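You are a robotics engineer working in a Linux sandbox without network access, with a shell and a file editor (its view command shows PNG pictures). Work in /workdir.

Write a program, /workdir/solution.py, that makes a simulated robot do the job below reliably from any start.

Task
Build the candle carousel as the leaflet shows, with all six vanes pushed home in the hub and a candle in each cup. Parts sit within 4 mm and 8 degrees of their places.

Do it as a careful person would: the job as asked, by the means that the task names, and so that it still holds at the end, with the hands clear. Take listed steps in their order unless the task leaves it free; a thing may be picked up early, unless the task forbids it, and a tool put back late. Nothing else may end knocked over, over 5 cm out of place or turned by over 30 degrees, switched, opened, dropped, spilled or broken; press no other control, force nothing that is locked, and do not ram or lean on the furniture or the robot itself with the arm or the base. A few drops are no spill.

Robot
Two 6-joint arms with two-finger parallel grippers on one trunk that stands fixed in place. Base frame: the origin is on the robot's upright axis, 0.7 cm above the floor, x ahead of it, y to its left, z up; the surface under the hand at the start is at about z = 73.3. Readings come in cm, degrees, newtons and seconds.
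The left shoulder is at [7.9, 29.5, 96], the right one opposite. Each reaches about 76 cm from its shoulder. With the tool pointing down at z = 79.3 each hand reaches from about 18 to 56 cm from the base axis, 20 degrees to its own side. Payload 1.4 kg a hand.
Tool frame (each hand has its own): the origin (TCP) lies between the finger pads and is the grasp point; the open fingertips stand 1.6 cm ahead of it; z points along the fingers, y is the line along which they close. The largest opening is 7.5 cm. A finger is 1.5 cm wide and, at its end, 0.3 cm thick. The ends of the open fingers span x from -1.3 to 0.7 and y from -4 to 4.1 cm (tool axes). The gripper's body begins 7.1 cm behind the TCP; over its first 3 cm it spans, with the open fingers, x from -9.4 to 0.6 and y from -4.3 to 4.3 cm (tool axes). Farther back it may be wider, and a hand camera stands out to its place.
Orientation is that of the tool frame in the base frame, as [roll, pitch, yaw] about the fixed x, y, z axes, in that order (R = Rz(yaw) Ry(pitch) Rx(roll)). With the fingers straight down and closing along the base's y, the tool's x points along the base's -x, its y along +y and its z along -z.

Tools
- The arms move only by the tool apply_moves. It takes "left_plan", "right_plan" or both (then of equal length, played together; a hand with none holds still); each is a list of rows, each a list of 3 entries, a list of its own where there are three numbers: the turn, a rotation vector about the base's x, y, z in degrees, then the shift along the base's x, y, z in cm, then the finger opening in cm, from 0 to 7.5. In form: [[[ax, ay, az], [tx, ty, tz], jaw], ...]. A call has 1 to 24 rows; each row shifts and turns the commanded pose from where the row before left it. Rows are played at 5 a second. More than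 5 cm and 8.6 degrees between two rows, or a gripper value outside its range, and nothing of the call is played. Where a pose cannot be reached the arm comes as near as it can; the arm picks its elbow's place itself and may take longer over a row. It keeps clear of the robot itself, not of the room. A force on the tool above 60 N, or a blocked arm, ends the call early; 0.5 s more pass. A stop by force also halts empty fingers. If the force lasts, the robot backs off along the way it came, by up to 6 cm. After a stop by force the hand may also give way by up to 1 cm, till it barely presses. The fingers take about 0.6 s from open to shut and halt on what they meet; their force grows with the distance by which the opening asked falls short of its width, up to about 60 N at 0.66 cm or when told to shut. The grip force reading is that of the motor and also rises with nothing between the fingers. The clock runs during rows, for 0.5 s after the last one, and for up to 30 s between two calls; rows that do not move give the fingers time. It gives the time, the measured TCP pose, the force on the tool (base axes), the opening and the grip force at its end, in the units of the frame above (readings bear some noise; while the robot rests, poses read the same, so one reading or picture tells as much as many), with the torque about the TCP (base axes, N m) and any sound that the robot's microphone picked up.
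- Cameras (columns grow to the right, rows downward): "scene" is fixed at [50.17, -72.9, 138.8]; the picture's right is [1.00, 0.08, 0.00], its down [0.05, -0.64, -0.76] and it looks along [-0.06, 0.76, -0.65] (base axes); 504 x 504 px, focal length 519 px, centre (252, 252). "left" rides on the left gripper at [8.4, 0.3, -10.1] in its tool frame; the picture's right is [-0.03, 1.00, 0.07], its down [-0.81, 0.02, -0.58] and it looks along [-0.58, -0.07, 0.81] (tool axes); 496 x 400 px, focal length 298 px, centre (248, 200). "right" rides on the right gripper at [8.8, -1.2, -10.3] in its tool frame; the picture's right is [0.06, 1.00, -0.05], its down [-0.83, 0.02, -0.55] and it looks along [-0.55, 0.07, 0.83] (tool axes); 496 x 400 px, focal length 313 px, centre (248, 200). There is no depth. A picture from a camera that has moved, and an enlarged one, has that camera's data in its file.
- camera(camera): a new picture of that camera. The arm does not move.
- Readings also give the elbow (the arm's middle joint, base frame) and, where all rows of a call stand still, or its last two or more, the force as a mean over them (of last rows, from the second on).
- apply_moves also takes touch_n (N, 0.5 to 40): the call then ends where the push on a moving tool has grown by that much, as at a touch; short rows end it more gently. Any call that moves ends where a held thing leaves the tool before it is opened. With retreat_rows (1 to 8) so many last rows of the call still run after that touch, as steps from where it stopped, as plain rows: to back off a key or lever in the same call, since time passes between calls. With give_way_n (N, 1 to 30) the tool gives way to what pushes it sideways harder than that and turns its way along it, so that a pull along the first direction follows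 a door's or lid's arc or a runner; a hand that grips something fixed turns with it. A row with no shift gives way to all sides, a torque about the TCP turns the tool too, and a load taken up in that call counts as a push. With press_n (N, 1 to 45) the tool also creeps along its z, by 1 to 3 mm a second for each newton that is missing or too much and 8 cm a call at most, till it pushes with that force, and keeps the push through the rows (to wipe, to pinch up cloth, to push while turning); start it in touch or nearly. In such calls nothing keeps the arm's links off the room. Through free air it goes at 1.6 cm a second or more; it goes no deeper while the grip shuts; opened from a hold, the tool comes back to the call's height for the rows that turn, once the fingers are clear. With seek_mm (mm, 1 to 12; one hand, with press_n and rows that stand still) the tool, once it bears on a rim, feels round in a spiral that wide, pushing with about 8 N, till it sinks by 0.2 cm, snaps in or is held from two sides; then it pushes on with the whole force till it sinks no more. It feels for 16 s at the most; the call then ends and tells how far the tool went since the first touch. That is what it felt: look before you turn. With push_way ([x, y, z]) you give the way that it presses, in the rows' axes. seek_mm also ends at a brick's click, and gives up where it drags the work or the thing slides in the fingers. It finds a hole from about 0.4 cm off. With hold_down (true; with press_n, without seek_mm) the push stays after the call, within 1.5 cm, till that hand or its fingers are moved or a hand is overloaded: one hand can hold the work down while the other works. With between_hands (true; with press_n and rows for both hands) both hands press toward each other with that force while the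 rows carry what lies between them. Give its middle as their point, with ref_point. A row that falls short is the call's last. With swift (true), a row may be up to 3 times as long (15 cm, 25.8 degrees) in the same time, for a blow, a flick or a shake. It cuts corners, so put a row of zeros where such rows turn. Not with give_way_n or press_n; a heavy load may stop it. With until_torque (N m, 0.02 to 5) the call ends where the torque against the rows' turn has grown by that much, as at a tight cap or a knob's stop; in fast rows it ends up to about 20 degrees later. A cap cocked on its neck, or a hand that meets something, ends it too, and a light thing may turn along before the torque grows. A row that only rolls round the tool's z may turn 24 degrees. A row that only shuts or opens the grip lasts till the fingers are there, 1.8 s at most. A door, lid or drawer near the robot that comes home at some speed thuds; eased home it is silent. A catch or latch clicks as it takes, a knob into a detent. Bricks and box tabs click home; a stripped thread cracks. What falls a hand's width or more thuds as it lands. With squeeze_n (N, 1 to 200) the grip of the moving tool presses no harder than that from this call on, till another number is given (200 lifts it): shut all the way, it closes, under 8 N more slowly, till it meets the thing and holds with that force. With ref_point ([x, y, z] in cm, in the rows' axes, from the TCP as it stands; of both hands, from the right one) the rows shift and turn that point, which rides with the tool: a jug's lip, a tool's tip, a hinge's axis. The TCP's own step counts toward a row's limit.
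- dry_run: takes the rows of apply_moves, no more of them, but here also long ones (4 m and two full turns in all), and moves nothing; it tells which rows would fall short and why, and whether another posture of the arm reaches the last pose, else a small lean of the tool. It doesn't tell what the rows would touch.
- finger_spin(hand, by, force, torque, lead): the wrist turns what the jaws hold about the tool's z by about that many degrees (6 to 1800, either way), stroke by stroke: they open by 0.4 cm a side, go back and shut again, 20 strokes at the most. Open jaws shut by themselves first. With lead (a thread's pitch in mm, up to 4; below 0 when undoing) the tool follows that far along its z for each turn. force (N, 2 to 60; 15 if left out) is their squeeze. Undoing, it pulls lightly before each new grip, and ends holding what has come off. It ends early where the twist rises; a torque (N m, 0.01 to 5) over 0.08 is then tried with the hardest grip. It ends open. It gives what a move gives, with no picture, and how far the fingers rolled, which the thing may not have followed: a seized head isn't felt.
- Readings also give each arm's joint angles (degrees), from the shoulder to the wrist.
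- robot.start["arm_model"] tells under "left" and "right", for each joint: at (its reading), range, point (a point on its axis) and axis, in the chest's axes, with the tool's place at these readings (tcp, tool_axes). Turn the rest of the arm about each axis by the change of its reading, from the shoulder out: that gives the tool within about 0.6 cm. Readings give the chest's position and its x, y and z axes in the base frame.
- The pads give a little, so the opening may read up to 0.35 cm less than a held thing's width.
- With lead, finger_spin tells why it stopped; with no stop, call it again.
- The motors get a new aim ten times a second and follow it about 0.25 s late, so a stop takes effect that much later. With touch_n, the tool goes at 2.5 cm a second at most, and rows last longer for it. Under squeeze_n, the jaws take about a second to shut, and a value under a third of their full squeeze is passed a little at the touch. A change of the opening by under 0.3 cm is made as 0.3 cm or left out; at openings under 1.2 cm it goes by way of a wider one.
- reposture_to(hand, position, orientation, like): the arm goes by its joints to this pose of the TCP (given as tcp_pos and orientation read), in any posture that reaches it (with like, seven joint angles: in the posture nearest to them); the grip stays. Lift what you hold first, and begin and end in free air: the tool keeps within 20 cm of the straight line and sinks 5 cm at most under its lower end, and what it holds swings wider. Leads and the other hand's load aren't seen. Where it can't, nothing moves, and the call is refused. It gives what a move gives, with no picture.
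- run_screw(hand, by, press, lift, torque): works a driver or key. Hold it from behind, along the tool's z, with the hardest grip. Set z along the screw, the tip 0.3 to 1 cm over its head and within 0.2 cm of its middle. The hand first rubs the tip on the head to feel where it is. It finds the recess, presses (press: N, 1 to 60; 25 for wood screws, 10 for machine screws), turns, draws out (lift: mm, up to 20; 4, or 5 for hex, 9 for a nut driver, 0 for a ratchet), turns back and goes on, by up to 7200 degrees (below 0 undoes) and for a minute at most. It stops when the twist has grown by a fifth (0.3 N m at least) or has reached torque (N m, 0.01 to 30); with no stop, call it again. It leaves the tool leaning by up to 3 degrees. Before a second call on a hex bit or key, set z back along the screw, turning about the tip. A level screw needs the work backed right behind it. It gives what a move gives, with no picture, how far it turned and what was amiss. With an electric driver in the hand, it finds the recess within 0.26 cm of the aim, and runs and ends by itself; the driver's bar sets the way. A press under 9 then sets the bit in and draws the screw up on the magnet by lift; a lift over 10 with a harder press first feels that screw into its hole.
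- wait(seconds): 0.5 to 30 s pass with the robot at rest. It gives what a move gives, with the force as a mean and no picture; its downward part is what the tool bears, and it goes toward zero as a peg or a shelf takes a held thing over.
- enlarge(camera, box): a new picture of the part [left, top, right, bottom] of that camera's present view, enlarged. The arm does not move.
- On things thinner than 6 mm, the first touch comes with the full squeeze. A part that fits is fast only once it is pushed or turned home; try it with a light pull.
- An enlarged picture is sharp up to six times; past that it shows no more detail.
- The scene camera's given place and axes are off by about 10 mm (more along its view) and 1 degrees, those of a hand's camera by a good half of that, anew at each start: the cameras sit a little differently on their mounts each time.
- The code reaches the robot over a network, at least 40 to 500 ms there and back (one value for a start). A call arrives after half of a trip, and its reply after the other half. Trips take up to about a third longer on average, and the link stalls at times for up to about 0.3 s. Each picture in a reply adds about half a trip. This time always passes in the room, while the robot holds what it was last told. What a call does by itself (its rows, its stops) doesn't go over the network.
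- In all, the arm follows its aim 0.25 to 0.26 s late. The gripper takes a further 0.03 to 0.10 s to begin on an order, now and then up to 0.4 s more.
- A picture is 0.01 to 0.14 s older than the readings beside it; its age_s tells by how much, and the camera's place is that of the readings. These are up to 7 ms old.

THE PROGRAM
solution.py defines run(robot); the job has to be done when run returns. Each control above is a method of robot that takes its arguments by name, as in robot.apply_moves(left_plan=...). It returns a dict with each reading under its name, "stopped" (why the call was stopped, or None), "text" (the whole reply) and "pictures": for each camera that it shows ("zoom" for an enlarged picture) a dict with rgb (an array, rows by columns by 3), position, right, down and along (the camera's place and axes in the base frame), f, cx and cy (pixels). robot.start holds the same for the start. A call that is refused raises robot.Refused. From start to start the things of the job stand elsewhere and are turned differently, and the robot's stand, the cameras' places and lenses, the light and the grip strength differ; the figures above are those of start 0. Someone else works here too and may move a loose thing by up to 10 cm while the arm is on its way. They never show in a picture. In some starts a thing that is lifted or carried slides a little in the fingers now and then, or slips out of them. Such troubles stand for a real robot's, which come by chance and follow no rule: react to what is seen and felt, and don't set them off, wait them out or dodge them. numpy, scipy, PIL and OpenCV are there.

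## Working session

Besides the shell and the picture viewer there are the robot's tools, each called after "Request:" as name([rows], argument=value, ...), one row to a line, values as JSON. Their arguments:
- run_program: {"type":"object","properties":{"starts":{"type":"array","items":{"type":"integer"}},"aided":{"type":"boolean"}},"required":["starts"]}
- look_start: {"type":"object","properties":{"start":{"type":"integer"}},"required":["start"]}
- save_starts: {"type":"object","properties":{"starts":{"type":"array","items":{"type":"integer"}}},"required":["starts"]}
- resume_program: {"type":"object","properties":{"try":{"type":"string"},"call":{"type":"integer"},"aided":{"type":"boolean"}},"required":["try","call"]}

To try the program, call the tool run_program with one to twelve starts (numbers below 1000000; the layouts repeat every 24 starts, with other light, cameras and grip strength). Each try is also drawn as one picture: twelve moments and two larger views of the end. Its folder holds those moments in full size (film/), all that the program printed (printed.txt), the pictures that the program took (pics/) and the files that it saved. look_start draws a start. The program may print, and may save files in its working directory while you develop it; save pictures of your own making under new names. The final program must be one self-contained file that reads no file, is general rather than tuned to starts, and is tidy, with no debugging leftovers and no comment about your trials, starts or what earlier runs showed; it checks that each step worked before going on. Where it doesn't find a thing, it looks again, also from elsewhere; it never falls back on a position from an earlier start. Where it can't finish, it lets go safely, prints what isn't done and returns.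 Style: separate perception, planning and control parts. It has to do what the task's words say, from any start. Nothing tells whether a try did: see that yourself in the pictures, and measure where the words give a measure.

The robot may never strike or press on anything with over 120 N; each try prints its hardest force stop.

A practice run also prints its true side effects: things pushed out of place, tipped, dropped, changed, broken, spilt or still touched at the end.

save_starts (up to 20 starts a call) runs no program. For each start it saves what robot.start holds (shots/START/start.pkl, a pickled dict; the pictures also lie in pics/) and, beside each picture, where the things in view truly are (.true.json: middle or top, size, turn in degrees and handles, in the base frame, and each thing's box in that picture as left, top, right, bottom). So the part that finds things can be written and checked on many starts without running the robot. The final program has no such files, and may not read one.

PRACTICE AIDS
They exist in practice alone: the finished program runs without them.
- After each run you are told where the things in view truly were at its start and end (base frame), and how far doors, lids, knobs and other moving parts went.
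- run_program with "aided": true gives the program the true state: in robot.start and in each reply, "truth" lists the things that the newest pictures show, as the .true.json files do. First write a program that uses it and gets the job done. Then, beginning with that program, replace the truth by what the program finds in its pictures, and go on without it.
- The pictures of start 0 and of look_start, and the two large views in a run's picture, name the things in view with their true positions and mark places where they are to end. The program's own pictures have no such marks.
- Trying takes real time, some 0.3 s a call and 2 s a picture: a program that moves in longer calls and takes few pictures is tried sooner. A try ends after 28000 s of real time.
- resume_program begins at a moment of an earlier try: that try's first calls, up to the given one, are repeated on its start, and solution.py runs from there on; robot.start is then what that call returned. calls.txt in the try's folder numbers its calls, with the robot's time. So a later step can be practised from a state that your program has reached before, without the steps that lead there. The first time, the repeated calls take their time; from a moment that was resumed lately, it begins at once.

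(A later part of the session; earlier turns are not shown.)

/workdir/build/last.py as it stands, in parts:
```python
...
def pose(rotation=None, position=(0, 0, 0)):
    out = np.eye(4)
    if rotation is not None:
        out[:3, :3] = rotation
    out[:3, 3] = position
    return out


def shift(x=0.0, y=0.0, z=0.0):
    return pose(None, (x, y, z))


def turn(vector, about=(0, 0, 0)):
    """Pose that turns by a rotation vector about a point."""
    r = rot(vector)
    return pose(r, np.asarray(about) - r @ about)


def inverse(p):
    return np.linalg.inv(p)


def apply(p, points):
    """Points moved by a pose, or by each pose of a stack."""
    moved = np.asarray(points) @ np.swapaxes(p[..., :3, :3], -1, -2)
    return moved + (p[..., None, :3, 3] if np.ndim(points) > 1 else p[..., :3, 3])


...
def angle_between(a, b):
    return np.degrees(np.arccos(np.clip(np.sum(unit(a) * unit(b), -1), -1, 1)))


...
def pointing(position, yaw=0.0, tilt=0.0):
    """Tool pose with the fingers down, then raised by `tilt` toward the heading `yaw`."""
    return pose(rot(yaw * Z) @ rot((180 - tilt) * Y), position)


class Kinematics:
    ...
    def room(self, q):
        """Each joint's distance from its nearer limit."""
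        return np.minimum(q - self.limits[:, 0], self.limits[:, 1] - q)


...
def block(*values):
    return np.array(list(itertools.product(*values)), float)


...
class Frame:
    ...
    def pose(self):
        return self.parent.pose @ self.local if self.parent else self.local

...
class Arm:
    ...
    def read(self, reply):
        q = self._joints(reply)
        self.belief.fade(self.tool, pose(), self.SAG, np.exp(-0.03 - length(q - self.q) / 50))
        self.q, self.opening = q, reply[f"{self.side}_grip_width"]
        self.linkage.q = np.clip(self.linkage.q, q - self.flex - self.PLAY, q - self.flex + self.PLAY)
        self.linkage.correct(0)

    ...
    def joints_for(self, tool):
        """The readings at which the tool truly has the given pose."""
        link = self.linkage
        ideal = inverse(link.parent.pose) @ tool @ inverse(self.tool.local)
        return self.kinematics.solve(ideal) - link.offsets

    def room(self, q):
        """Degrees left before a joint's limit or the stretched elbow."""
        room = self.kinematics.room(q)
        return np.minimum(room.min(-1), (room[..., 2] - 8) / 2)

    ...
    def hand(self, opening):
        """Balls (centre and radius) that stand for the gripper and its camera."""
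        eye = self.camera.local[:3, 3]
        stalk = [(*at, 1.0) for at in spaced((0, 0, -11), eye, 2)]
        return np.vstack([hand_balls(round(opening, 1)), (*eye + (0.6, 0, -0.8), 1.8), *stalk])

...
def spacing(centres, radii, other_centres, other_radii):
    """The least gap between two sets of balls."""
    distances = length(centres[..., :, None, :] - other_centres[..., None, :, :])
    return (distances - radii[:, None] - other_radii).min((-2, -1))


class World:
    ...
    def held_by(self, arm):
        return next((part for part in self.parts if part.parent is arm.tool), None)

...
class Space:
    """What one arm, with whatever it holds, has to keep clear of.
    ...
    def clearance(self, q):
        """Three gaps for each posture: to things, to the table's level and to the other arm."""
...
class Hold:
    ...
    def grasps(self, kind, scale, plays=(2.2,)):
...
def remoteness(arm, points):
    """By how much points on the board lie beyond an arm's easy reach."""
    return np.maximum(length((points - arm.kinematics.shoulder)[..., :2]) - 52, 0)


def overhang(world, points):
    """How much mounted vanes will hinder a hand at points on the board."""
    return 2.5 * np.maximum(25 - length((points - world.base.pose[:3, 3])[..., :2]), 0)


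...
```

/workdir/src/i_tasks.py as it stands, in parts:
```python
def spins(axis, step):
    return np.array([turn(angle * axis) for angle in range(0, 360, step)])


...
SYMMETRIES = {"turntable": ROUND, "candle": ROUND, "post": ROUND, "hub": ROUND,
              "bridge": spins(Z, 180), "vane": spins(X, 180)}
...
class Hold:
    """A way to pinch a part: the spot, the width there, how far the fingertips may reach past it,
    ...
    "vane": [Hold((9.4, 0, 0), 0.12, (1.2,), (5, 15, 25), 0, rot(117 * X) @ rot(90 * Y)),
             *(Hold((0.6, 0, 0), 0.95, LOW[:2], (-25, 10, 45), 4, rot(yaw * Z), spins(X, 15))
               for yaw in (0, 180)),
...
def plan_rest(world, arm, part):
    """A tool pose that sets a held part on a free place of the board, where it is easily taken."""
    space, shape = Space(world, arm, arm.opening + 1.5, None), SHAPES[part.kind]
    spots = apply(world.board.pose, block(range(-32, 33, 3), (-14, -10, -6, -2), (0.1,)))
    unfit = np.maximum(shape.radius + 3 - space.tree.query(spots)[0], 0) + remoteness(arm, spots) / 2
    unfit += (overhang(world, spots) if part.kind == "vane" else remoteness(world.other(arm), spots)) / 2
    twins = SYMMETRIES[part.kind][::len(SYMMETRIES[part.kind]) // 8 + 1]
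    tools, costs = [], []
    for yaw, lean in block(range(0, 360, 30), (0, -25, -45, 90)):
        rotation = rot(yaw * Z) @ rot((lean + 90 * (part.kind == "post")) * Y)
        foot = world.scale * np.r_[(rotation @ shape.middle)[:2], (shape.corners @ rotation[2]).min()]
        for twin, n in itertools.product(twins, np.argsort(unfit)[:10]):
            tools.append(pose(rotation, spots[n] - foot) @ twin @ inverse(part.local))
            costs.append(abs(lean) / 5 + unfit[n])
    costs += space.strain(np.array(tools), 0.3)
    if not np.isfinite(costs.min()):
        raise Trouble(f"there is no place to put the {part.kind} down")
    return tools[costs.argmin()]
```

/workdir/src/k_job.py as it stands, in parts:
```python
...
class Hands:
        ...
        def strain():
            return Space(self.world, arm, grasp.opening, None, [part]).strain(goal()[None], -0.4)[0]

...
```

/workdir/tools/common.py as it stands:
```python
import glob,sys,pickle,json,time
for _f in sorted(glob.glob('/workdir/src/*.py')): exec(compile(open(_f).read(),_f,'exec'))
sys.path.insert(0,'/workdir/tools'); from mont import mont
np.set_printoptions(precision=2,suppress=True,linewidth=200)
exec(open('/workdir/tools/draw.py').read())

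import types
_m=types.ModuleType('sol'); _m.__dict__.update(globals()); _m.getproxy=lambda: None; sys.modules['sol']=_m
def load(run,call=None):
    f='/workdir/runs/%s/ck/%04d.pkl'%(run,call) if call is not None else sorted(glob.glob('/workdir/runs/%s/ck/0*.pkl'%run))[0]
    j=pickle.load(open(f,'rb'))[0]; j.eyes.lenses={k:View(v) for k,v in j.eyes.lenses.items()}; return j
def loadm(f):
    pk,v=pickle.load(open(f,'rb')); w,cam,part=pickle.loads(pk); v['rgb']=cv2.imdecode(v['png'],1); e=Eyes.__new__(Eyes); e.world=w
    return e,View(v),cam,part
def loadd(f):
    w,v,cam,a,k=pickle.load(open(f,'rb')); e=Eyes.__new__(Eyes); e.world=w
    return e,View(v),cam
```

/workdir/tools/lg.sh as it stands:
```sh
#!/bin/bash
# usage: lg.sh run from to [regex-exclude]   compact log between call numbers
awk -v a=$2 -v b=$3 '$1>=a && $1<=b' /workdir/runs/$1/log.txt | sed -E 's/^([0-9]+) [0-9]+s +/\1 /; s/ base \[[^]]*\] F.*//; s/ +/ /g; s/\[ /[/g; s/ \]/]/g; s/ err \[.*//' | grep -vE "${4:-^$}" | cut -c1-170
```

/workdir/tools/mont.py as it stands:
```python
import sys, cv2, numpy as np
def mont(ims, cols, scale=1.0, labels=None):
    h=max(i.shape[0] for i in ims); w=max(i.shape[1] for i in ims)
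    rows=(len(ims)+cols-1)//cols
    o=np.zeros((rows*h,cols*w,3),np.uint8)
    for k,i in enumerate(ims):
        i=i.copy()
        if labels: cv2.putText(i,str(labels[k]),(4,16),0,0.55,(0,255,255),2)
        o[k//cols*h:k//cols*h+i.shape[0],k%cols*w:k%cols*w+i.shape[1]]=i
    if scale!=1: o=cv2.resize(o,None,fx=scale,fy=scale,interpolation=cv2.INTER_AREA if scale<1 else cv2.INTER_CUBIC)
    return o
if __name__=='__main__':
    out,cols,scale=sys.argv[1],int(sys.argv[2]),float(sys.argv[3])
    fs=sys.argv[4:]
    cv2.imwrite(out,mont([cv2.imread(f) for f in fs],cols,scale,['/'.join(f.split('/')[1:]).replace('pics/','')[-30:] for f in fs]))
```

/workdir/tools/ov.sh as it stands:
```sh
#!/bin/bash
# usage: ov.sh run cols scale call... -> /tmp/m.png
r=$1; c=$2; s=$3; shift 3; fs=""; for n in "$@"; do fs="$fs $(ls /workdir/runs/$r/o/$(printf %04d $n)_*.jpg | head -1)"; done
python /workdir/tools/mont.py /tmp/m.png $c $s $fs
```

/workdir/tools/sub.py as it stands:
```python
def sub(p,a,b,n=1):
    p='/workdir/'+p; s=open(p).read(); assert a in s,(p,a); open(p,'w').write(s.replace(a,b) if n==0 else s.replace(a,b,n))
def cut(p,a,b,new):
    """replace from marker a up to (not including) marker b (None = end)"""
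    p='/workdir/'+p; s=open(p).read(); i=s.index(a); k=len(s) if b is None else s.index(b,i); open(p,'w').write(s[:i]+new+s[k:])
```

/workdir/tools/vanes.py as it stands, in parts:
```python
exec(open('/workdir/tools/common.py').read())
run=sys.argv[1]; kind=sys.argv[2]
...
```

```bash
cd /workdir && tools/lg.sh 036_start247 1337 1385 | cut -c1-220 | head -120; cat exp/res.py; cat exp/whole.py; cat tools/dev.py
```

```text
1337 see scene hub True q1.00 n128 s3 [-0.02 0.05 0.04 -0.07 -0.37 0.19]
1337 see scene vane True q0.97 n174 s9 [-0.04 -0.05 0.01 0.49 0.56 -0.91]
1337 * vane released [0.04 0.01 0.79] [-0. 0.04 0.02 0.18 -0.69 0.35]
1337 CHECKPOINT before vane scale 1.0055
1337 PLAN 35.2 right relay (9.4, 0, 0) 9.3s
1337 TAKE right vane [65.44 -15.03 75.06] cost 8.8 tilt 36 yaw 61 [2.75 0. 0.] [0.03 0. 1.49]
1339 glide right 3 [64.05 -11.29 80.99] q [22. 65. 49. 30. -6. -44.]
1340 see right vane True q0.82 n154 s6 [-0.08 0.2 -0.25 0.04 -0.58 -1.54]
1342 glide right 1 [65.2 -12.51 77.46] q [20. 70. 49. 25. -6. -46.]
1343 see right vane True q0.85 n186 s2 [0.04 0.02 -0.05 -0.17 -0.06 -0.29]
1343 steer 0 True 0.6->0.6 [0.05 0.12 0.13 0.14 -0.4 0.01]
1345 glide right 1 [66.06 -12.55 76.61] q [20. 72. 47. 24. -6. -46.]
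1354 steer 9 True 2.7->1.6 [-0.08 -0. -0.25 -0.4 0.4 -0.22]
1355 see right vane True q0.87 n185 s5 [-0.11 -0.07 -0.02 0.12 -0.46 0.12]
1360 steer 5 False 1.5->1.3 [0.03 -0.03 -0.21 -0.25 0.27 -0.42]
1360 * tool grasping [-0.04 0.01 0.21 0.25 -0.27 0.42]
1361 grip 0 0.85 38.3
1363 glide right 1 [66.19 -12.73 79.61] q [20. 69. 46. 27. -6. -47.]
1364 regain right vane True from 0.85 [0.53 -0.21 -0.11 12.93 26.56 -4.02]
1364 TROUBLE the hands find no place to pass the vane ['step', 'fit_vane', 'fetch', 'hand_over']
1364 CHECKPOINT stock scale 1.0054
1365 regain right vane True from 0.94 [-0.04 -0.04 0.01 -0.07 0.28 -0.02]
1366 see scene board True q0.98 n216 s0 [0. -0. 0.01 -0. -0.01 -0.02]
1367 see scene base True q0.87 n162 s0 [-0.03 0.04 -0.02 0.02 0.53 1.38]
1367 CHECKPOINT before vane scale 1.0054
1367 PLAN none
1367 TROUBLE there is no place to put the vane down ['step', 'fit_vane', 'fetch', 'empty_hands', 'put_down', 'plan_rest']
1367 CHECKPOINT stock scale 1.0054
1368 regain right vane True from 0.87 [0.06 0.06 -0.02 0.07 -0.39 0.04]
1369 see scene board True q0.98 n216 s0 [0. -0. 0.01 -0. -0.01 -0.02]
1370 see scene base True q0.87 n174 s0 [0. -0. -0. 0. -0.01 -0.02]
1370 CHECKPOINT before vane scale 1.0054
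1370 PLAN none
1370 TROUBLE there is no place to put the vane down ['step', 'fit_vane', 'fetch', 'empty_hands', 'put_down', 'plan_rest']
1370 CHECKPOINT stock scale 1.0054
1371 regain right vane True from 0.87 [-0.01 -0.01 -0. -0.06 0.04 -0.01]
1372 see scene board True q0.98 n216 s0 [0. -0. 0. -0. -0.01 -0.02]
1373 see scene base True q0.87 n174 s0 [0. 0. -0. 0.01 -0.01 -0.02]
1377 glide left 1 [33.16 27.43 104.28] q [2. -11. 102. 65. -24. 43.]
1378 see left base True q0.89 n269 s2 [-0.07 -0.04 0.07 0.15 -0.13 -0.2]
1379 regain left turntable True from 0.89 [-0. 0.04 0.04 0.74 0.57 -52.56]
1379 regain left hub True from 0.80 [0.17 -0.13 -0.11 1.88 1.27 -7.03]
1379 see left turntable True q0.84 n314 s1 [-0. 0.02 -0.06 -0.17 -0.01 0.05]
1379 see left candle True q0.96 n71 s1 [0.04 0.05 -0.03 0.33 0.08 -0.17]
1379 see left candle True q0.94 n72 s0 [-0.01 -0.03 0.03 0.1 -0.19 -0.05]
1379 see left candle True q0.97 n72 s0 [-0.01 0.04 -0.03 -0.18 -0.34 -0.46]
1379 see left candle True q0.99 n68 s1 [0.04 -0. -0. -0.34 -0.12 0.36]
1379 see left post True q0.90 n113 s2 [0.01 0.07 -0.03 0.61 1.25 1.37]
1379 see left post True q0.96 n141 s2 [0.03 0.08 -0.05 0.71 0.11 1.53]
1379 see left bridge True q0.94 n184 s4 [-0.46 0.21 0.07 -0.14 0.39 0.44]
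1379 see left hub True q0.87 n200 s1 [0.01 -0. 0.1 0.08 -0.17 0.09]
1379 see left vane True q0.91 n197 s1 [0.01 0.01 -0.08 0.59 -0.2 -0.2]
1379 see left vane True q0.86 n157 s1 [0.02 -0.02 -0.03 -0.01 -0.69 -0.49]
1379 see left vane True q0.93 n152 s1 [0.03 -0.03 -0.09 -0.75 -0.82 -0.17]
1379 see left vane True q0.90 n128 s2 [-0.04 -0.02 -0.04 -2.1 0.05 -0.36]
1379 see left vane True q0.94 n203 s1 [-0.04 0.06 0.12 -0.67 -0.23 0.27]
1379 * turntable inspected [True] [0.04 0.03 2.32] [0. 0. 0. 0. -0. 0.]
1379 * candle inspected [True] [0.04 0.02 0.19] [0. 0. 0. -0. -0. 0.]
1379 * candle inspected [True] [-0.03 0.01 0.66] [0. 0. 0. -0. 0. 0.]
1379 * candle inspected [True] [0.05 0.01 0.71] [0. 0. 0. -0. -0. -0.]
1379 * candle inspected [True] [-0. 0.01 0.98] [0. 0. 0. 0. 0. 0.]
1379 * post inspected [True] [0.05 0. 1.7] [0. 0. 0. 0. -0. 0.]
1379 * post inspected [True] [0.07 0.02 2.] [0. 0. 0. 0. 0. -0.]
1379 * bridge inspected [True] [0.17 0.49 0.29] [0. 0. 0. -0. 0. -0.]
1379 * hub inspected [True] [0.04 0.08 1.61] [0. 0. 0. -0. -0. -0.]
1379 * vane inspected [True] [0.02 0.01 0.45] [0. 0. 0. 0. 0. 0.]
1379 * vane inspected [True] [0.01 0.01 0.75] [0. 0. 0. 0. 0. -0.]
1379 * vane inspected [True] [-0.07 0.01 0.8] [0. 0. 0. 0. -0. 0.]
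1379 * vane inspected [True] [-0.11 0. 2.15] [0. 0. 0. 0. -0. -0.]
1379 * vane inspected [True] [-0.08 0.02 1.2] [0. 0. 0. 0. -0. -0.]
1379 CHECKPOINT before vane scale 1.0055
1379 PLAN none
1379 TROUBLE there is no place to put the vane down ['step', 'fit_vane', 'fetch', 'empty_hands', 'put_down', 'plan_rest']
1379 CHECKPOINT stock scale 1.0055
1380 regain right vane True from 0.93 [0.04 0.03 -0. -0.08 -0.53 -0.03]
1381 see scene board True q1.00 n236 s0 [0. -0. 0. 0. -0.01 -0.01]
1382 see scene base True q0.85 n169 s0 [-0.02 -0.02 0. 0. -0.02 -0.06]
1382 CHECKPOINT before vane scale 1.0054
1382 PLAN none
1382 TROUBLE there is no place to put the vane down ['step', 'fit_vane', 'fetch', 'empty_hands', 'put_down', 'plan_rest']
1383 regain right vane True from 0.85 [0. 0. -0.01 -0.03 -0.03 0.01]
1385 glide left 1 [24.38 54.63 105.45] q [51. -0. 88. 68. -0. 0.]
CASES=[('034_start247',1174,2),('034_start259',1246,1),('034_start255',396,1),('034_start255',1329,1),('034_start251',390,1),('034_start240',290,1)]
def experiment(robot):
    t=robot.start['time_s']
    def when(c): return float(open('/workdir/runs/%s/calls.txt'%c[0]).read().split('\n')[c[1]-1].split()[1])
    run,call,n=min(CASES,key=lambda c:abs(when(c)-t)); print(run,call)
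    j=begin(robot,(run,call)); done=0; bad=0
    for _ in range(8):
        try:
            if bad: j.take_stock(bad%3==0)
            j.step(); done+=1; bad=0
            if done>=n: break
        except Trouble as e: print(e); bad+=1
    j.withdraw()
def experiment(robot):
    whole(robot)
# dev harness: exec'd after the sources inside module 'sol'
import pickle, time, os, sys, traceback
np.set_printoptions(precision=2,suppress=True,linewidth=220)
def draw(eyes,view,camera,parts=None,colour=(0,255,0),im=None):
    w=eyes.world
    if im is None: im=np.ascontiguousarray(view.rgb[:,:,::-1])
    for p in (w.parts if parts is None else parts):
        sh,sc=(SHAPES[p.kind],w.scale) if p.kind!='tool' else (hand_shape([a for a in w.arms if a.tool is p][0].opening),1)
        m=Matcher(view,sh,inverse(camera.pose)@p.pose,sc,np.eye(7),eyes.cover(camera,p) if p.kind!='tool' else None)
        o=m.visible(np.zeros(7),250)
        if len(o[0]):
            for u,v in np.round(m.trace(np.zeros(7),o)[0]).astype(int): im[v,u]=colour
    return im
def kind_of(name): return name.split()[-1]

LOG=open('log.txt','w',buffering=1); T0=time.time(); os.makedirs('o',exist_ok=True); os.makedirs('ck',exist_ok=True)
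class G: credits=[]; dump=0.62; fit=None; n=0; truth=None; last=None; view=None; job=None; wait=0; saved=0; width={}; mock=None
def log(*a): print('%d %ds'%(G.n,time.time()-T0),*a,file=LOG)
class Proxy:
    def __init__(s,r): s.__dict__['r']=r
    def __reduce__(s): return (getproxy,())
    def __getattr__(s,k):
        v=getattr(s.r,k)
        if k in('start','Refused'): return v
        def f(**kw):
            t=time.time(); r=v(**kw); G.n+=1; G.wait+=time.time()-t
            if r.get('truth'):
                G.truth=[t for t in G.truth or [] if not any(u['name']==t['name'] and length(np.subtract(u['centre'],t['centre']))<1 for u in r['truth'])]+r['truth']
            if k=='dry_run' and 'short' in r['text']: log('  TEXT dry',r['text'])
            if k=='apply_moves':
                G.last=r
                extra=[l for l in r['text'].split('\n') if l and not l.startswith(('time','left_','right_','chest','left joints','right joints','stops so far'))]
                if extra or r['stopped']: log('  TEXT',r['stopped'],extra)
            return r
        return f
def getproxy(): return G.proxy
def hook(cls,name):
    def deco(f):
        old=getattr(cls,name) if isinstance(cls,type) else cls[name]
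        new=lambda *a,**k: f(old,*a,**k)
        setattr(cls,name,new) if isinstance(cls,type) else cls.__setitem__(name,new)
    return deco
def flush():
    if G.view: cv2.imwrite('o/%04d_%s.jpg'%tuple(G.view[:2]),G.view[3],[1,88]); G.view=None
@hook(Matcher,'best')
def _(old,s,*a,**k):
    G.fit=old(s,*a,**k); G.prior=s.relative; G.credits=G.credits[-9:]+[round(float(G.fit.credit),2) if G.fit else 0]; return G.fit
@hook(Eyes,'match')
def _(old,s,view,cam,part,*a,**k):
    pk=None if G.mock else pickle.dumps((s.world,cam,part)); G.fit=None
    r=old(s,view,cam,part,*a,**k); f=G.fit
    if f and f.support>=25 and (f.merit<G.dump and (part.kind=='tool' or f.relative[2,3]<30)): pickle.dump((pk,dict(png=cv2.imencode('.png',view.rgb)[1],f=view.f,cx=view.centre[0]+.5,cy=view.centre[1]+.5)),open('ck/m%04d_%s.pkl'%(G.n,part.kind),'wb'))
    if not G.view or G.view[2] is not view: flush(); G.view=[G.n,cam.kind,view,np.ascontiguousarray(view.rgb[:,:,::-1])]
    draw(s,view,cam,[part],(0,255,0) if r else (255,0,255),G.view[3])
    if f: log('    see',cam.kind,part.kind,r,'q%.2f n%d s%.0f'%(f.quality,f.support,f.surprise),gap(G.prior,f.relative))
    return r
@hook(Eyes,'discover')
def _(old,s,view,cam,*a,**k):
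    pickle.dump((s.world,dict(rgb=view.rgb,f=view.f,cx=view.centre[0]+.5,cy=view.centre[1]+.5),cam,a,k),open('ck/disc%04d.pkl'%G.n,'wb'))
    r=old(s,view,cam,*a,**k); log('discover',cam.kind,len(s.world.parts),'missing',[k for k in LOOKS for _ in range(LOOKS[k].count-len(s.world.of_kind(k)))]); return r
@hook(Eyes,'locate_camera')
def _(old,s,arm,views):
    m=arm.camera.local; r=old(s,arm,views); log('mount',arm.side,gap(m,arm.camera.local),'q%.2f'%G.fit.quality); return r
@hook(Servo,'steer')
def _(old,s,goal,point,w,*a,**k):
    e=lambda: gap(s.arm.tool.pose@shift(*point),goal@shift(*point)); e0=e(); n=G.n; r=old(s,goal,point,w,*a,**k)
    log('   steer',G.n-n,r,'%.1f->%.1f'%(length(w@e0),length(w@e())),e()); return r
@hook(Servo,'glide')
def _(old,s,qs,*a,**k):
    r=old(s,qs,*a,**k); log('   glide',s.arm.side,len(qs),s.arm.tool.pose[:3,3],'q',s.arm.q.round(),'err',qs[-1]-s.arm.q); return r
@hook(Servo,'grip')
def _(old,s,o,**k):
    r=old(s,o,**k); log('   grip',round(o,2),s.arm.opening,G.last[s.arm.side+'_grasp_force']); return r
@hook(Hands,'close_on')
def _(old,s,arm,part,g,*a,**k):
    G.width[arm]=g.width; T=part.pose@g.local; log(' TAKE',arm.side,part.kind,s.world.middle(part),'cost %.1f'%g.cost,'tilt %.0f'%angle_between(T[:3,2],-Z),'yaw %.0f'%(heading(T[:3,1])-90),np.array(g.hold.spot),g.pinch); return old(s,arm,part,g,*a,**k)
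@hook(globals(),'plan_fetch')
def _(old,*a):
    t=time.time(); r=old(*a); log(' PLAN %.1f'%r.cost,r.arm.side,'relay',r.relay and r.relay.hold.spot,('S'+r.part.kind[0])*r.staged+'%.1fs'%(time.time()-t)) if r else log(' PLAN none'); return r
@hook(Eyes,'regain')
def _(old,s,view,cam,part,*a,**k):
    f=G.fit; p=part.pose; r=old(s,view,cam,part,*a,**k); log('    regain',cam.kind,part.kind,r,'from %.2f'%f.merit if f else '',gap(p,part.pose) if r else ''); G.fit=G.fit if r else f; return r
@hook(Eyes,'vet')
def _(old,s,cam,part):
    G.fit=None; r=old(s,cam,part); log('    vet',cam.kind,part.kind,part in s.world.parts,'lying'*bool(abs(part.pose[2,2])<.5),G.credits[-2:]); return r
@hook(World,'forget')
def _(old,s,part):
    log('  FORGET',part.kind,s.middle(part)); return old(s,part)
@hook(Job,'step')
def _(old,s):
    seat=s.next_seat(); checkpoint(s,'before '+(seat.kind if seat else 'end'))
    try: return old(s)
    except Trouble as t: log('TROUBLE',t,[f.name for f in traceback.extract_tb(t.__traceback__) if f.name!='_']); raise
@hook(Job,'take_stock')
def _(old,s,thorough):
    checkpoint(s,'stock')
    try: return old(s,thorough)
    except Trouble as t: log('TROUBLE',t,[f.name for f in traceback.extract_tb(t.__traceback__) if f.name!='_']); raise
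def whole(robot,resume=None,stock=False):
    j=begin(robot,resume)
    if not resume: j.wake(); j.survey(); truth_check(j)
    if stock: j.take_stock(False)
    j.build(); j.withdraw(); u=[s.kind for s in j.seats if not s.done]; log('RESULT',u or 'built'); print(u or 'built')
def report(s,what,part,h):
    log('  *',part.kind,what,gap(h,part.pose),'base',s.world.base.local[:2,3],'F',G.last['left_ft_force'],G.last['right_ft_force'])
Hands.report=report
Frame.astray=False; Arm.flex=np.zeros(6); Arm.grasp=None; Job.vane_force=8; Job.straightenings=0
def checkpoint(job,tag,extra=None):
    if G.mock: return log('CHECKPOINT',tag)
    for e in job.eyes.lenses.values(): e.__dict__.pop('halved',None)
    lenses=job.eyes.lenses; job.eyes.lenses={k:dict(rgb=v.rgb,f=v.f,cx=v.centre[0]+.5,cy=v.centre[1]+.5) for k,v in lenses.items()}
    pickle.dump((job,extra),open('ck/%04d.pkl'%G.n,'wb')); job.eyes.lenses=lenses; log('CHECKPOINT',tag,'scale %.4f'%job.world.scale)
def truth_check(job):
    out=[]
    for p in job.world.parts:
        c=[np.array(x['centre'])-job.world.middle(p) for x in G.truth or [] if kind_of(x['name'])==p.kind]
        if c: out.append('%s%s'%(p.kind[:2],min(c,key=length).round(1)))
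    log('truth-est',' '.join(out))
def begin(robot,resume=None):
    G.proxy=Proxy(robot)
    if resume:
        G.job,extra=pickle.load(open('/workdir/runs/%s/ck/%04d.pkl'%resume,'rb')); G.n=resume[1]
        G.job.eyes.lenses={k:View(v) for k,v in G.job.eyes.lenses.items()}; G.extra=extra
        for a in G.job.world.arms: a.outward=np.sign(a.kinematics.shoulder[1])
        G.job.world.__dict__.setdefault('tried',[])
        for a,b in zip(G.job.seats,leaflet()): a.lock,a.sway=b.lock,b.sway
        G.last={'left_ft_force':0,'right_ft_force':0}
    else: G.job=Job(G.proxy)
    return G.job
def devrun(robot):
    try: experiment(robot)
    except Exception: log(traceback.format_exc()); print(traceback.format_exc()[-300:])
    flush(); log('END cpu %.0f wait %.0f'%(time.process_time(),G.wait))
```

```bash
cd /workdir && tools/ov.sh 036_start247 3 0.8 1180 1189 1206 1355 1364 1365
```

```text
ls: cannot access '/workdir/runs/036_start247/o/1206_*.jpg': No such file or directory
ls: cannot access '/workdir/runs/036_start247/o/1364_*.jpg': No such file or directory
ls: cannot access '/workdir/runs/036_start247/o/1365_*.jpg': No such file or directory
```

View /tmp/m.png

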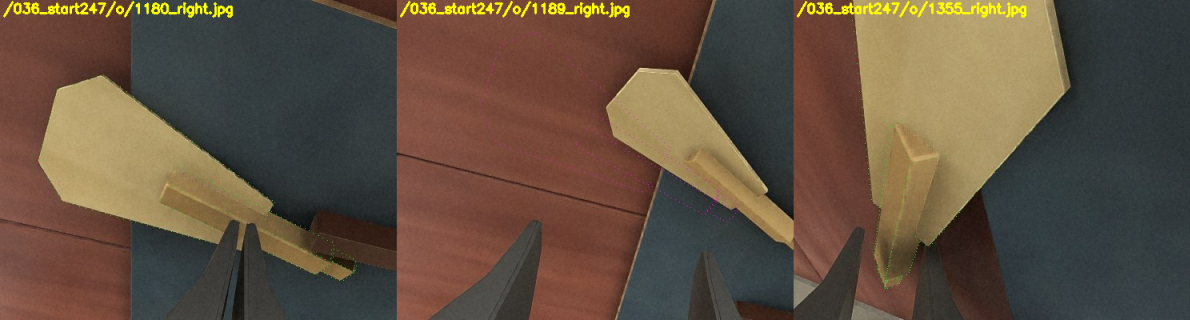

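```bash
cd /workdir && cat > /tmp/d.py <<'E'
exec(open('/workdir/tools/common.py').read())
j=load('036_start247',1367); w=j.world; arm=w.arms[1]; part=w.held_by(arm)
print(part.local, arm.grasp.hold.spot, arm.opening, arm.grasp.width)
print('planned', inverse(arm.grasp.local))
given=replace(arm.grasp, local=inverse(part.local)); taker=w.arms[0]
for g in HOLDS['vane'][0].grasps('vane',w.scale):
    own, other = arm.hand(given.opening), taker.hand(g.opening)
    print(g.cost, spacing(apply(given.local, own[:, :3]), own[:, 3], apply(g.local, other[:, :3]), other[:, 3]))
space, shape = Space(w, arm, arm.opening + 1.5, None), SHAPES[part.kind]
spots = apply(w.board.pose, block(range(-32, 33, 3), (-14, -10, -6, -2), (0.1,)))
unfit = np.maximum(shape.radius + 3 - space.tree.query(spots)[0], 0) + remoteness(arm, spots) / 2
unfit += overhang(w, spots)/2
print(spots[np.argsort(unfit)[:10]], np.sort(unfit)[:10])
twins = SYMMETRIES[part.kind][::len(SYMMETRIES[part.kind]) // 8 + 1]
for yaw, lean in block(range(0, 360, 90), (0, -25, -45, 90)):
    rotation = rot(yaw * Z) @ rot((lean) * Y)
    foot = w.scale * np.r_[(rotation @ shape.middle)[:2], (shape.corners @ rotation[2]).min()]
    for twin in twins:
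        tools=np.array([pose(rotation, spots[n] - foot) @ twin @ inverse(part.local) for n in np.argsort(unfit)[:10]])
        q=arm.joints_for(tools)
        print(yaw,lean,'tilt',round(angle_between(tools[0,:3,2],-Z)),'y2',tools[0,2,1].round(2),'room',arm.room(q).max().round(),'clear',space.clearance(q)[:,0].max().round(2))
E
timeout 200 python /tmp/d.py
```

```text
[[ 0.87  0.49  0.01 -2.08]
 [-0.    0.01 -1.   -0.  ]
 [-0.49  0.87  0.01  3.18]
 [ 0.    0.    0.    1.  ]] (2.75, 0, 0) 0.85 1.256890615097944
planned [[ 0.91  0.37 -0.21 -2.48]
 [-0.   -0.5  -0.87  0.  ]
 [-0.42  0.78 -0.45  2.66]
 [ 0.    0.    0.    1.  ]]
0.1111111111111111 [ 1.83 -2.09]
0.027777777777777776 [ 1.45 -1.56]
0.0 [ 0.77 -0.93]
0.027777777777777776 [ 0.08 -0.28]
0.1111111111111111 [-0.6   0.37]
[[ 37.23 -16.97  75.32]
 [ 41.21 -16.61  75.3 ]
 [ 45.2  -16.25  75.27]
 [ 49.18 -15.89  75.25]
 [ 37.5  -19.96  75.32]
 [ 41.48 -19.6   75.3 ]
 [ 45.46 -19.24  75.27]
 [ 49.45 -18.88  75.25]
 [ 48.91 -12.91  75.25]
 [ 44.93 -13.26  75.27]] [0. 0. 0. 0. 0. 0. 0. 0. 0. 0.]
0.0 0.0 tilt 91 y2 -1.0 room -24.0 clear -3.92
0.0 0.0 tilt 89 y2 1.0 room -75.0 clear -2.77
0.0 -25.0 tilt 79 y2 -0.91 room -4.0 clear -3.31
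0.0 -25.0 tilt 77 y2 0.91 room -57.0 clear -1.87
0.0 -45.0 tilt 70 y2 -0.71 room 12.0 clear -2.02
0.0 -45.0 tilt 69 y2 0.71 room -30.0 clear -1.22
0.0 90.0 tilt 120 y2 0.0 room -75.0 clear -4.82
0.0 90.0 tilt 120 y2 0.0 room -102.0 clear -1.84
90.0 0.0 tilt 91 y2 -1.0 room -98.0 clear -3.15
90.0 0.0 tilt 89 y2 1.0 room -19.0 clear -2.07
90.0 -25.0 tilt 79 y2 -0.91 room -86.0 clear -2.76
90.0 -25.0 tilt 77 y2 0.91 room -13.0 clear -2.32
90.0 -45.0 tilt 70 y2 -0.71 room -78.0 clear -1.2
90.0 -45.0 tilt 69 y2 0.71 room -37.0 clear -1.87
90.0 90.0 tilt 120 y2 0.0 room -124.0 clear -2.99
90.0 90.0 tilt 120 y2 0.0 room -57.0 clear -3.45
180.0 0.0 tilt 91 y2 -1.0 room -50.0 clear -2.9
180.0 0.0 tilt 89 y2 1.0 room 4.0 clear -2.04
180.0 -25.0 tilt 79 y2 -0.91 room -1.0 clear -1.95
180.0 -25.0 tilt 77 y2 0.91 room 26.0 clear -2.25
180.0 -45.0 tilt 70 y2 -0.71 room 8.0 clear -1.38
180.0 -45.0 tilt 69 y2 0.71 room 27.0 clear -1.81
180.0 90.0 tilt 120 y2 0.0 room -102.0 clear -1.84
180.0 90.0 tilt 120 y2 0.0 room -75.0 clear -4.82
270.0 0.0 tilt 91 y2 -1.0 room -29.0 clear -2.28
270.0 0.0 tilt 89 y2 1.0 room -95.0 clear -2.74
270.0 -25.0 tilt 79 y2 -0.91 room -14.0 clear -2.52
270.0 -25.0 tilt 77 y2 0.91 room -81.0 clear -2.05
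270.0 -45.0 tilt 70 y2 -0.71 room -7.0 clear -2.02
270.0 -45.0 tilt 69 y2 0.71 room -73.0 clear -1.18
270.0 90.0 tilt 120 y2 0.0 room -57.0 clear -3.45
270.0 90.0 tilt 120 y2 0.0 room -124.0 clear -2.99
```

```bash
cd /workdir && cat > /tmp/e.py <<'E'
exec(open('/workdir/tools/sub.py').read())
cut('src/i_tasks.py','''    twins = SYMMETRIES[part.kind][::len(SYMMETRIES[part.kind]) // 8 + 1]
    tools, costs = [], []''','''    costs += space.strain(np.array(tools), 0.3)''','''    twins = SYMMETRIES[part.kind][::len(SYMMETRIES[part.kind]) // 8 + 1]
    attitudes = [(turn((lean + 90 * (part.kind == "post")) * Y) @ twin, abs(lean) / 5)
                 for lean in (0, -25, -45, 90) for twin in twins]
    # Failing those, the part is let go just as the hand holds it when pointing down.
    attitudes += [(pointing(0, 0, tilt) @ part.local, 12) for tilt in (0, 15, 30, 45)]
    tools, costs = [], []
    for yaw, (attitude, cost) in itertools.product(spins(Z, 30), attitudes):
        tool = yaw @ attitude @ inverse(part.local)
        middle, corners = (world.scale * apply(yaw @ attitude, points)
                           for points in (shape.middle, shape.corners))
        foot = np.r_[middle[:2], min(corners[:, 2].min(), apply(tool, FINGERTIP)[2] - 0.3)]
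        for n in np.argsort(unfit)[:10]:
            tools.append(shift(*spots[n] - foot) @ tool)
            costs.append(cost * (1 + (middle[2] - foot[2]) / 10) + unfit[n])
''')
sub('src/i_tasks.py','Hold((0.6, 0, 0), 0.95,','Hold((0.6, 0, 0), 1.05,')
E
python /tmp/e.py; cat tools/sub.py; tail -28 src/i_tasks.py; cat > /tmp/d.py <<'E'
exec(open('/workdir/tools/common.py').read())
j=load('036_start247',1367); w=j.world; arm=w.arms[1]; part=w.held_by(arm)
t=time.time(); T=plan_rest(w,arm,part); print(T,T@part.local,time.time()-t)
E
timeout 200 python /tmp/d.py
```

```text
def sub(p,a,b,n=1):
    p='/workdir/'+p; s=open(p).read(); assert a in s,(p,a); open(p,'w').write(s.replace(a,b) if n==0 else s.replace(a,b,n))
def cut(p,a,b,new):
    """replace from marker a up to (not including) marker b (None = end)"""
    p='/workdir/'+p; s=open(p).read(); i=s.index(a); k=len(s) if b is None else s.index(b,i); open(p,'w').write(s[:i]+new+s[k:])


def plan_rest(world, arm, part):
    """A tool pose that sets a held part on a free place of the board, where it is easily taken."""
    space, shape = Space(world, arm, arm.opening + 1.5, None), SHAPES[part.kind]
    spots = apply(world.board.pose, block(range(-32, 33, 3), (-14, -10, -6, -2), (0.1,)))
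    unfit = np.maximum(shape.radius + 3 - space.tree.query(spots)[0], 0) + remoteness(arm, spots) / 2
    unfit += (overhang(world, spots) if part.kind == "vane" else remoteness(world.other(arm), spots)) / 2
    twins = SYMMETRIES[part.kind][::len(SYMMETRIES[part.kind]) // 8 + 1]
    attitudes = [(turn((lean + 90 * (part.kind == "post")) * Y) @ twin, abs(lean) / 5)
                 for lean in (0, -25, -45, 90) for twin in twins]
    # Failing those, the part is let go just as the hand holds it when pointing down.
    attitudes += [(pointing(0, 0, tilt) @ part.local, 12) for tilt in (0, 15, 30, 45)]
    tools, costs = [], []
    for yaw, (attitude, cost) in itertools.product(spins(Z, 30), attitudes):
        tool = yaw @ attitude @ inverse(part.local)
        middle, corners = (world.scale * apply(yaw @ attitude, points)
                           for points in (shape.middle, shape.corners))
        foot = np.r_[middle[:2], min(corners[:, 2].min(), apply(tool, FINGERTIP)[2] - 0.3)]
        for n in np.argsort(unfit)[:10]:
            tools.append(shift(*spots[n] - foot) @ tool)
            costs.append(cost * (1 + (middle[2] - foot[2]) / 10) + unfit[n])
    costs += space.strain(np.array(tools), 0.3)
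    if not np.isfinite(costs.min()):
        raise Trouble(f"there is no place to put the {part.kind} down")
    return tools[costs.argmin()]


[[ -0.75  -0.5    0.43  46.87]
 [ -0.43   0.87   0.25 -12.14]
 [ -0.5   -0.    -0.87  79.01]
 [  0.     0.     0.     1.  ]] [[ -0.87  -0.     0.5   49.8 ]
 [ -0.5    0.01  -0.87 -10.45]
 [ -0.01  -1.    -0.01  77.3 ]
 [  0.     0.     0.     1.  ]] 0.24190783500671387
```

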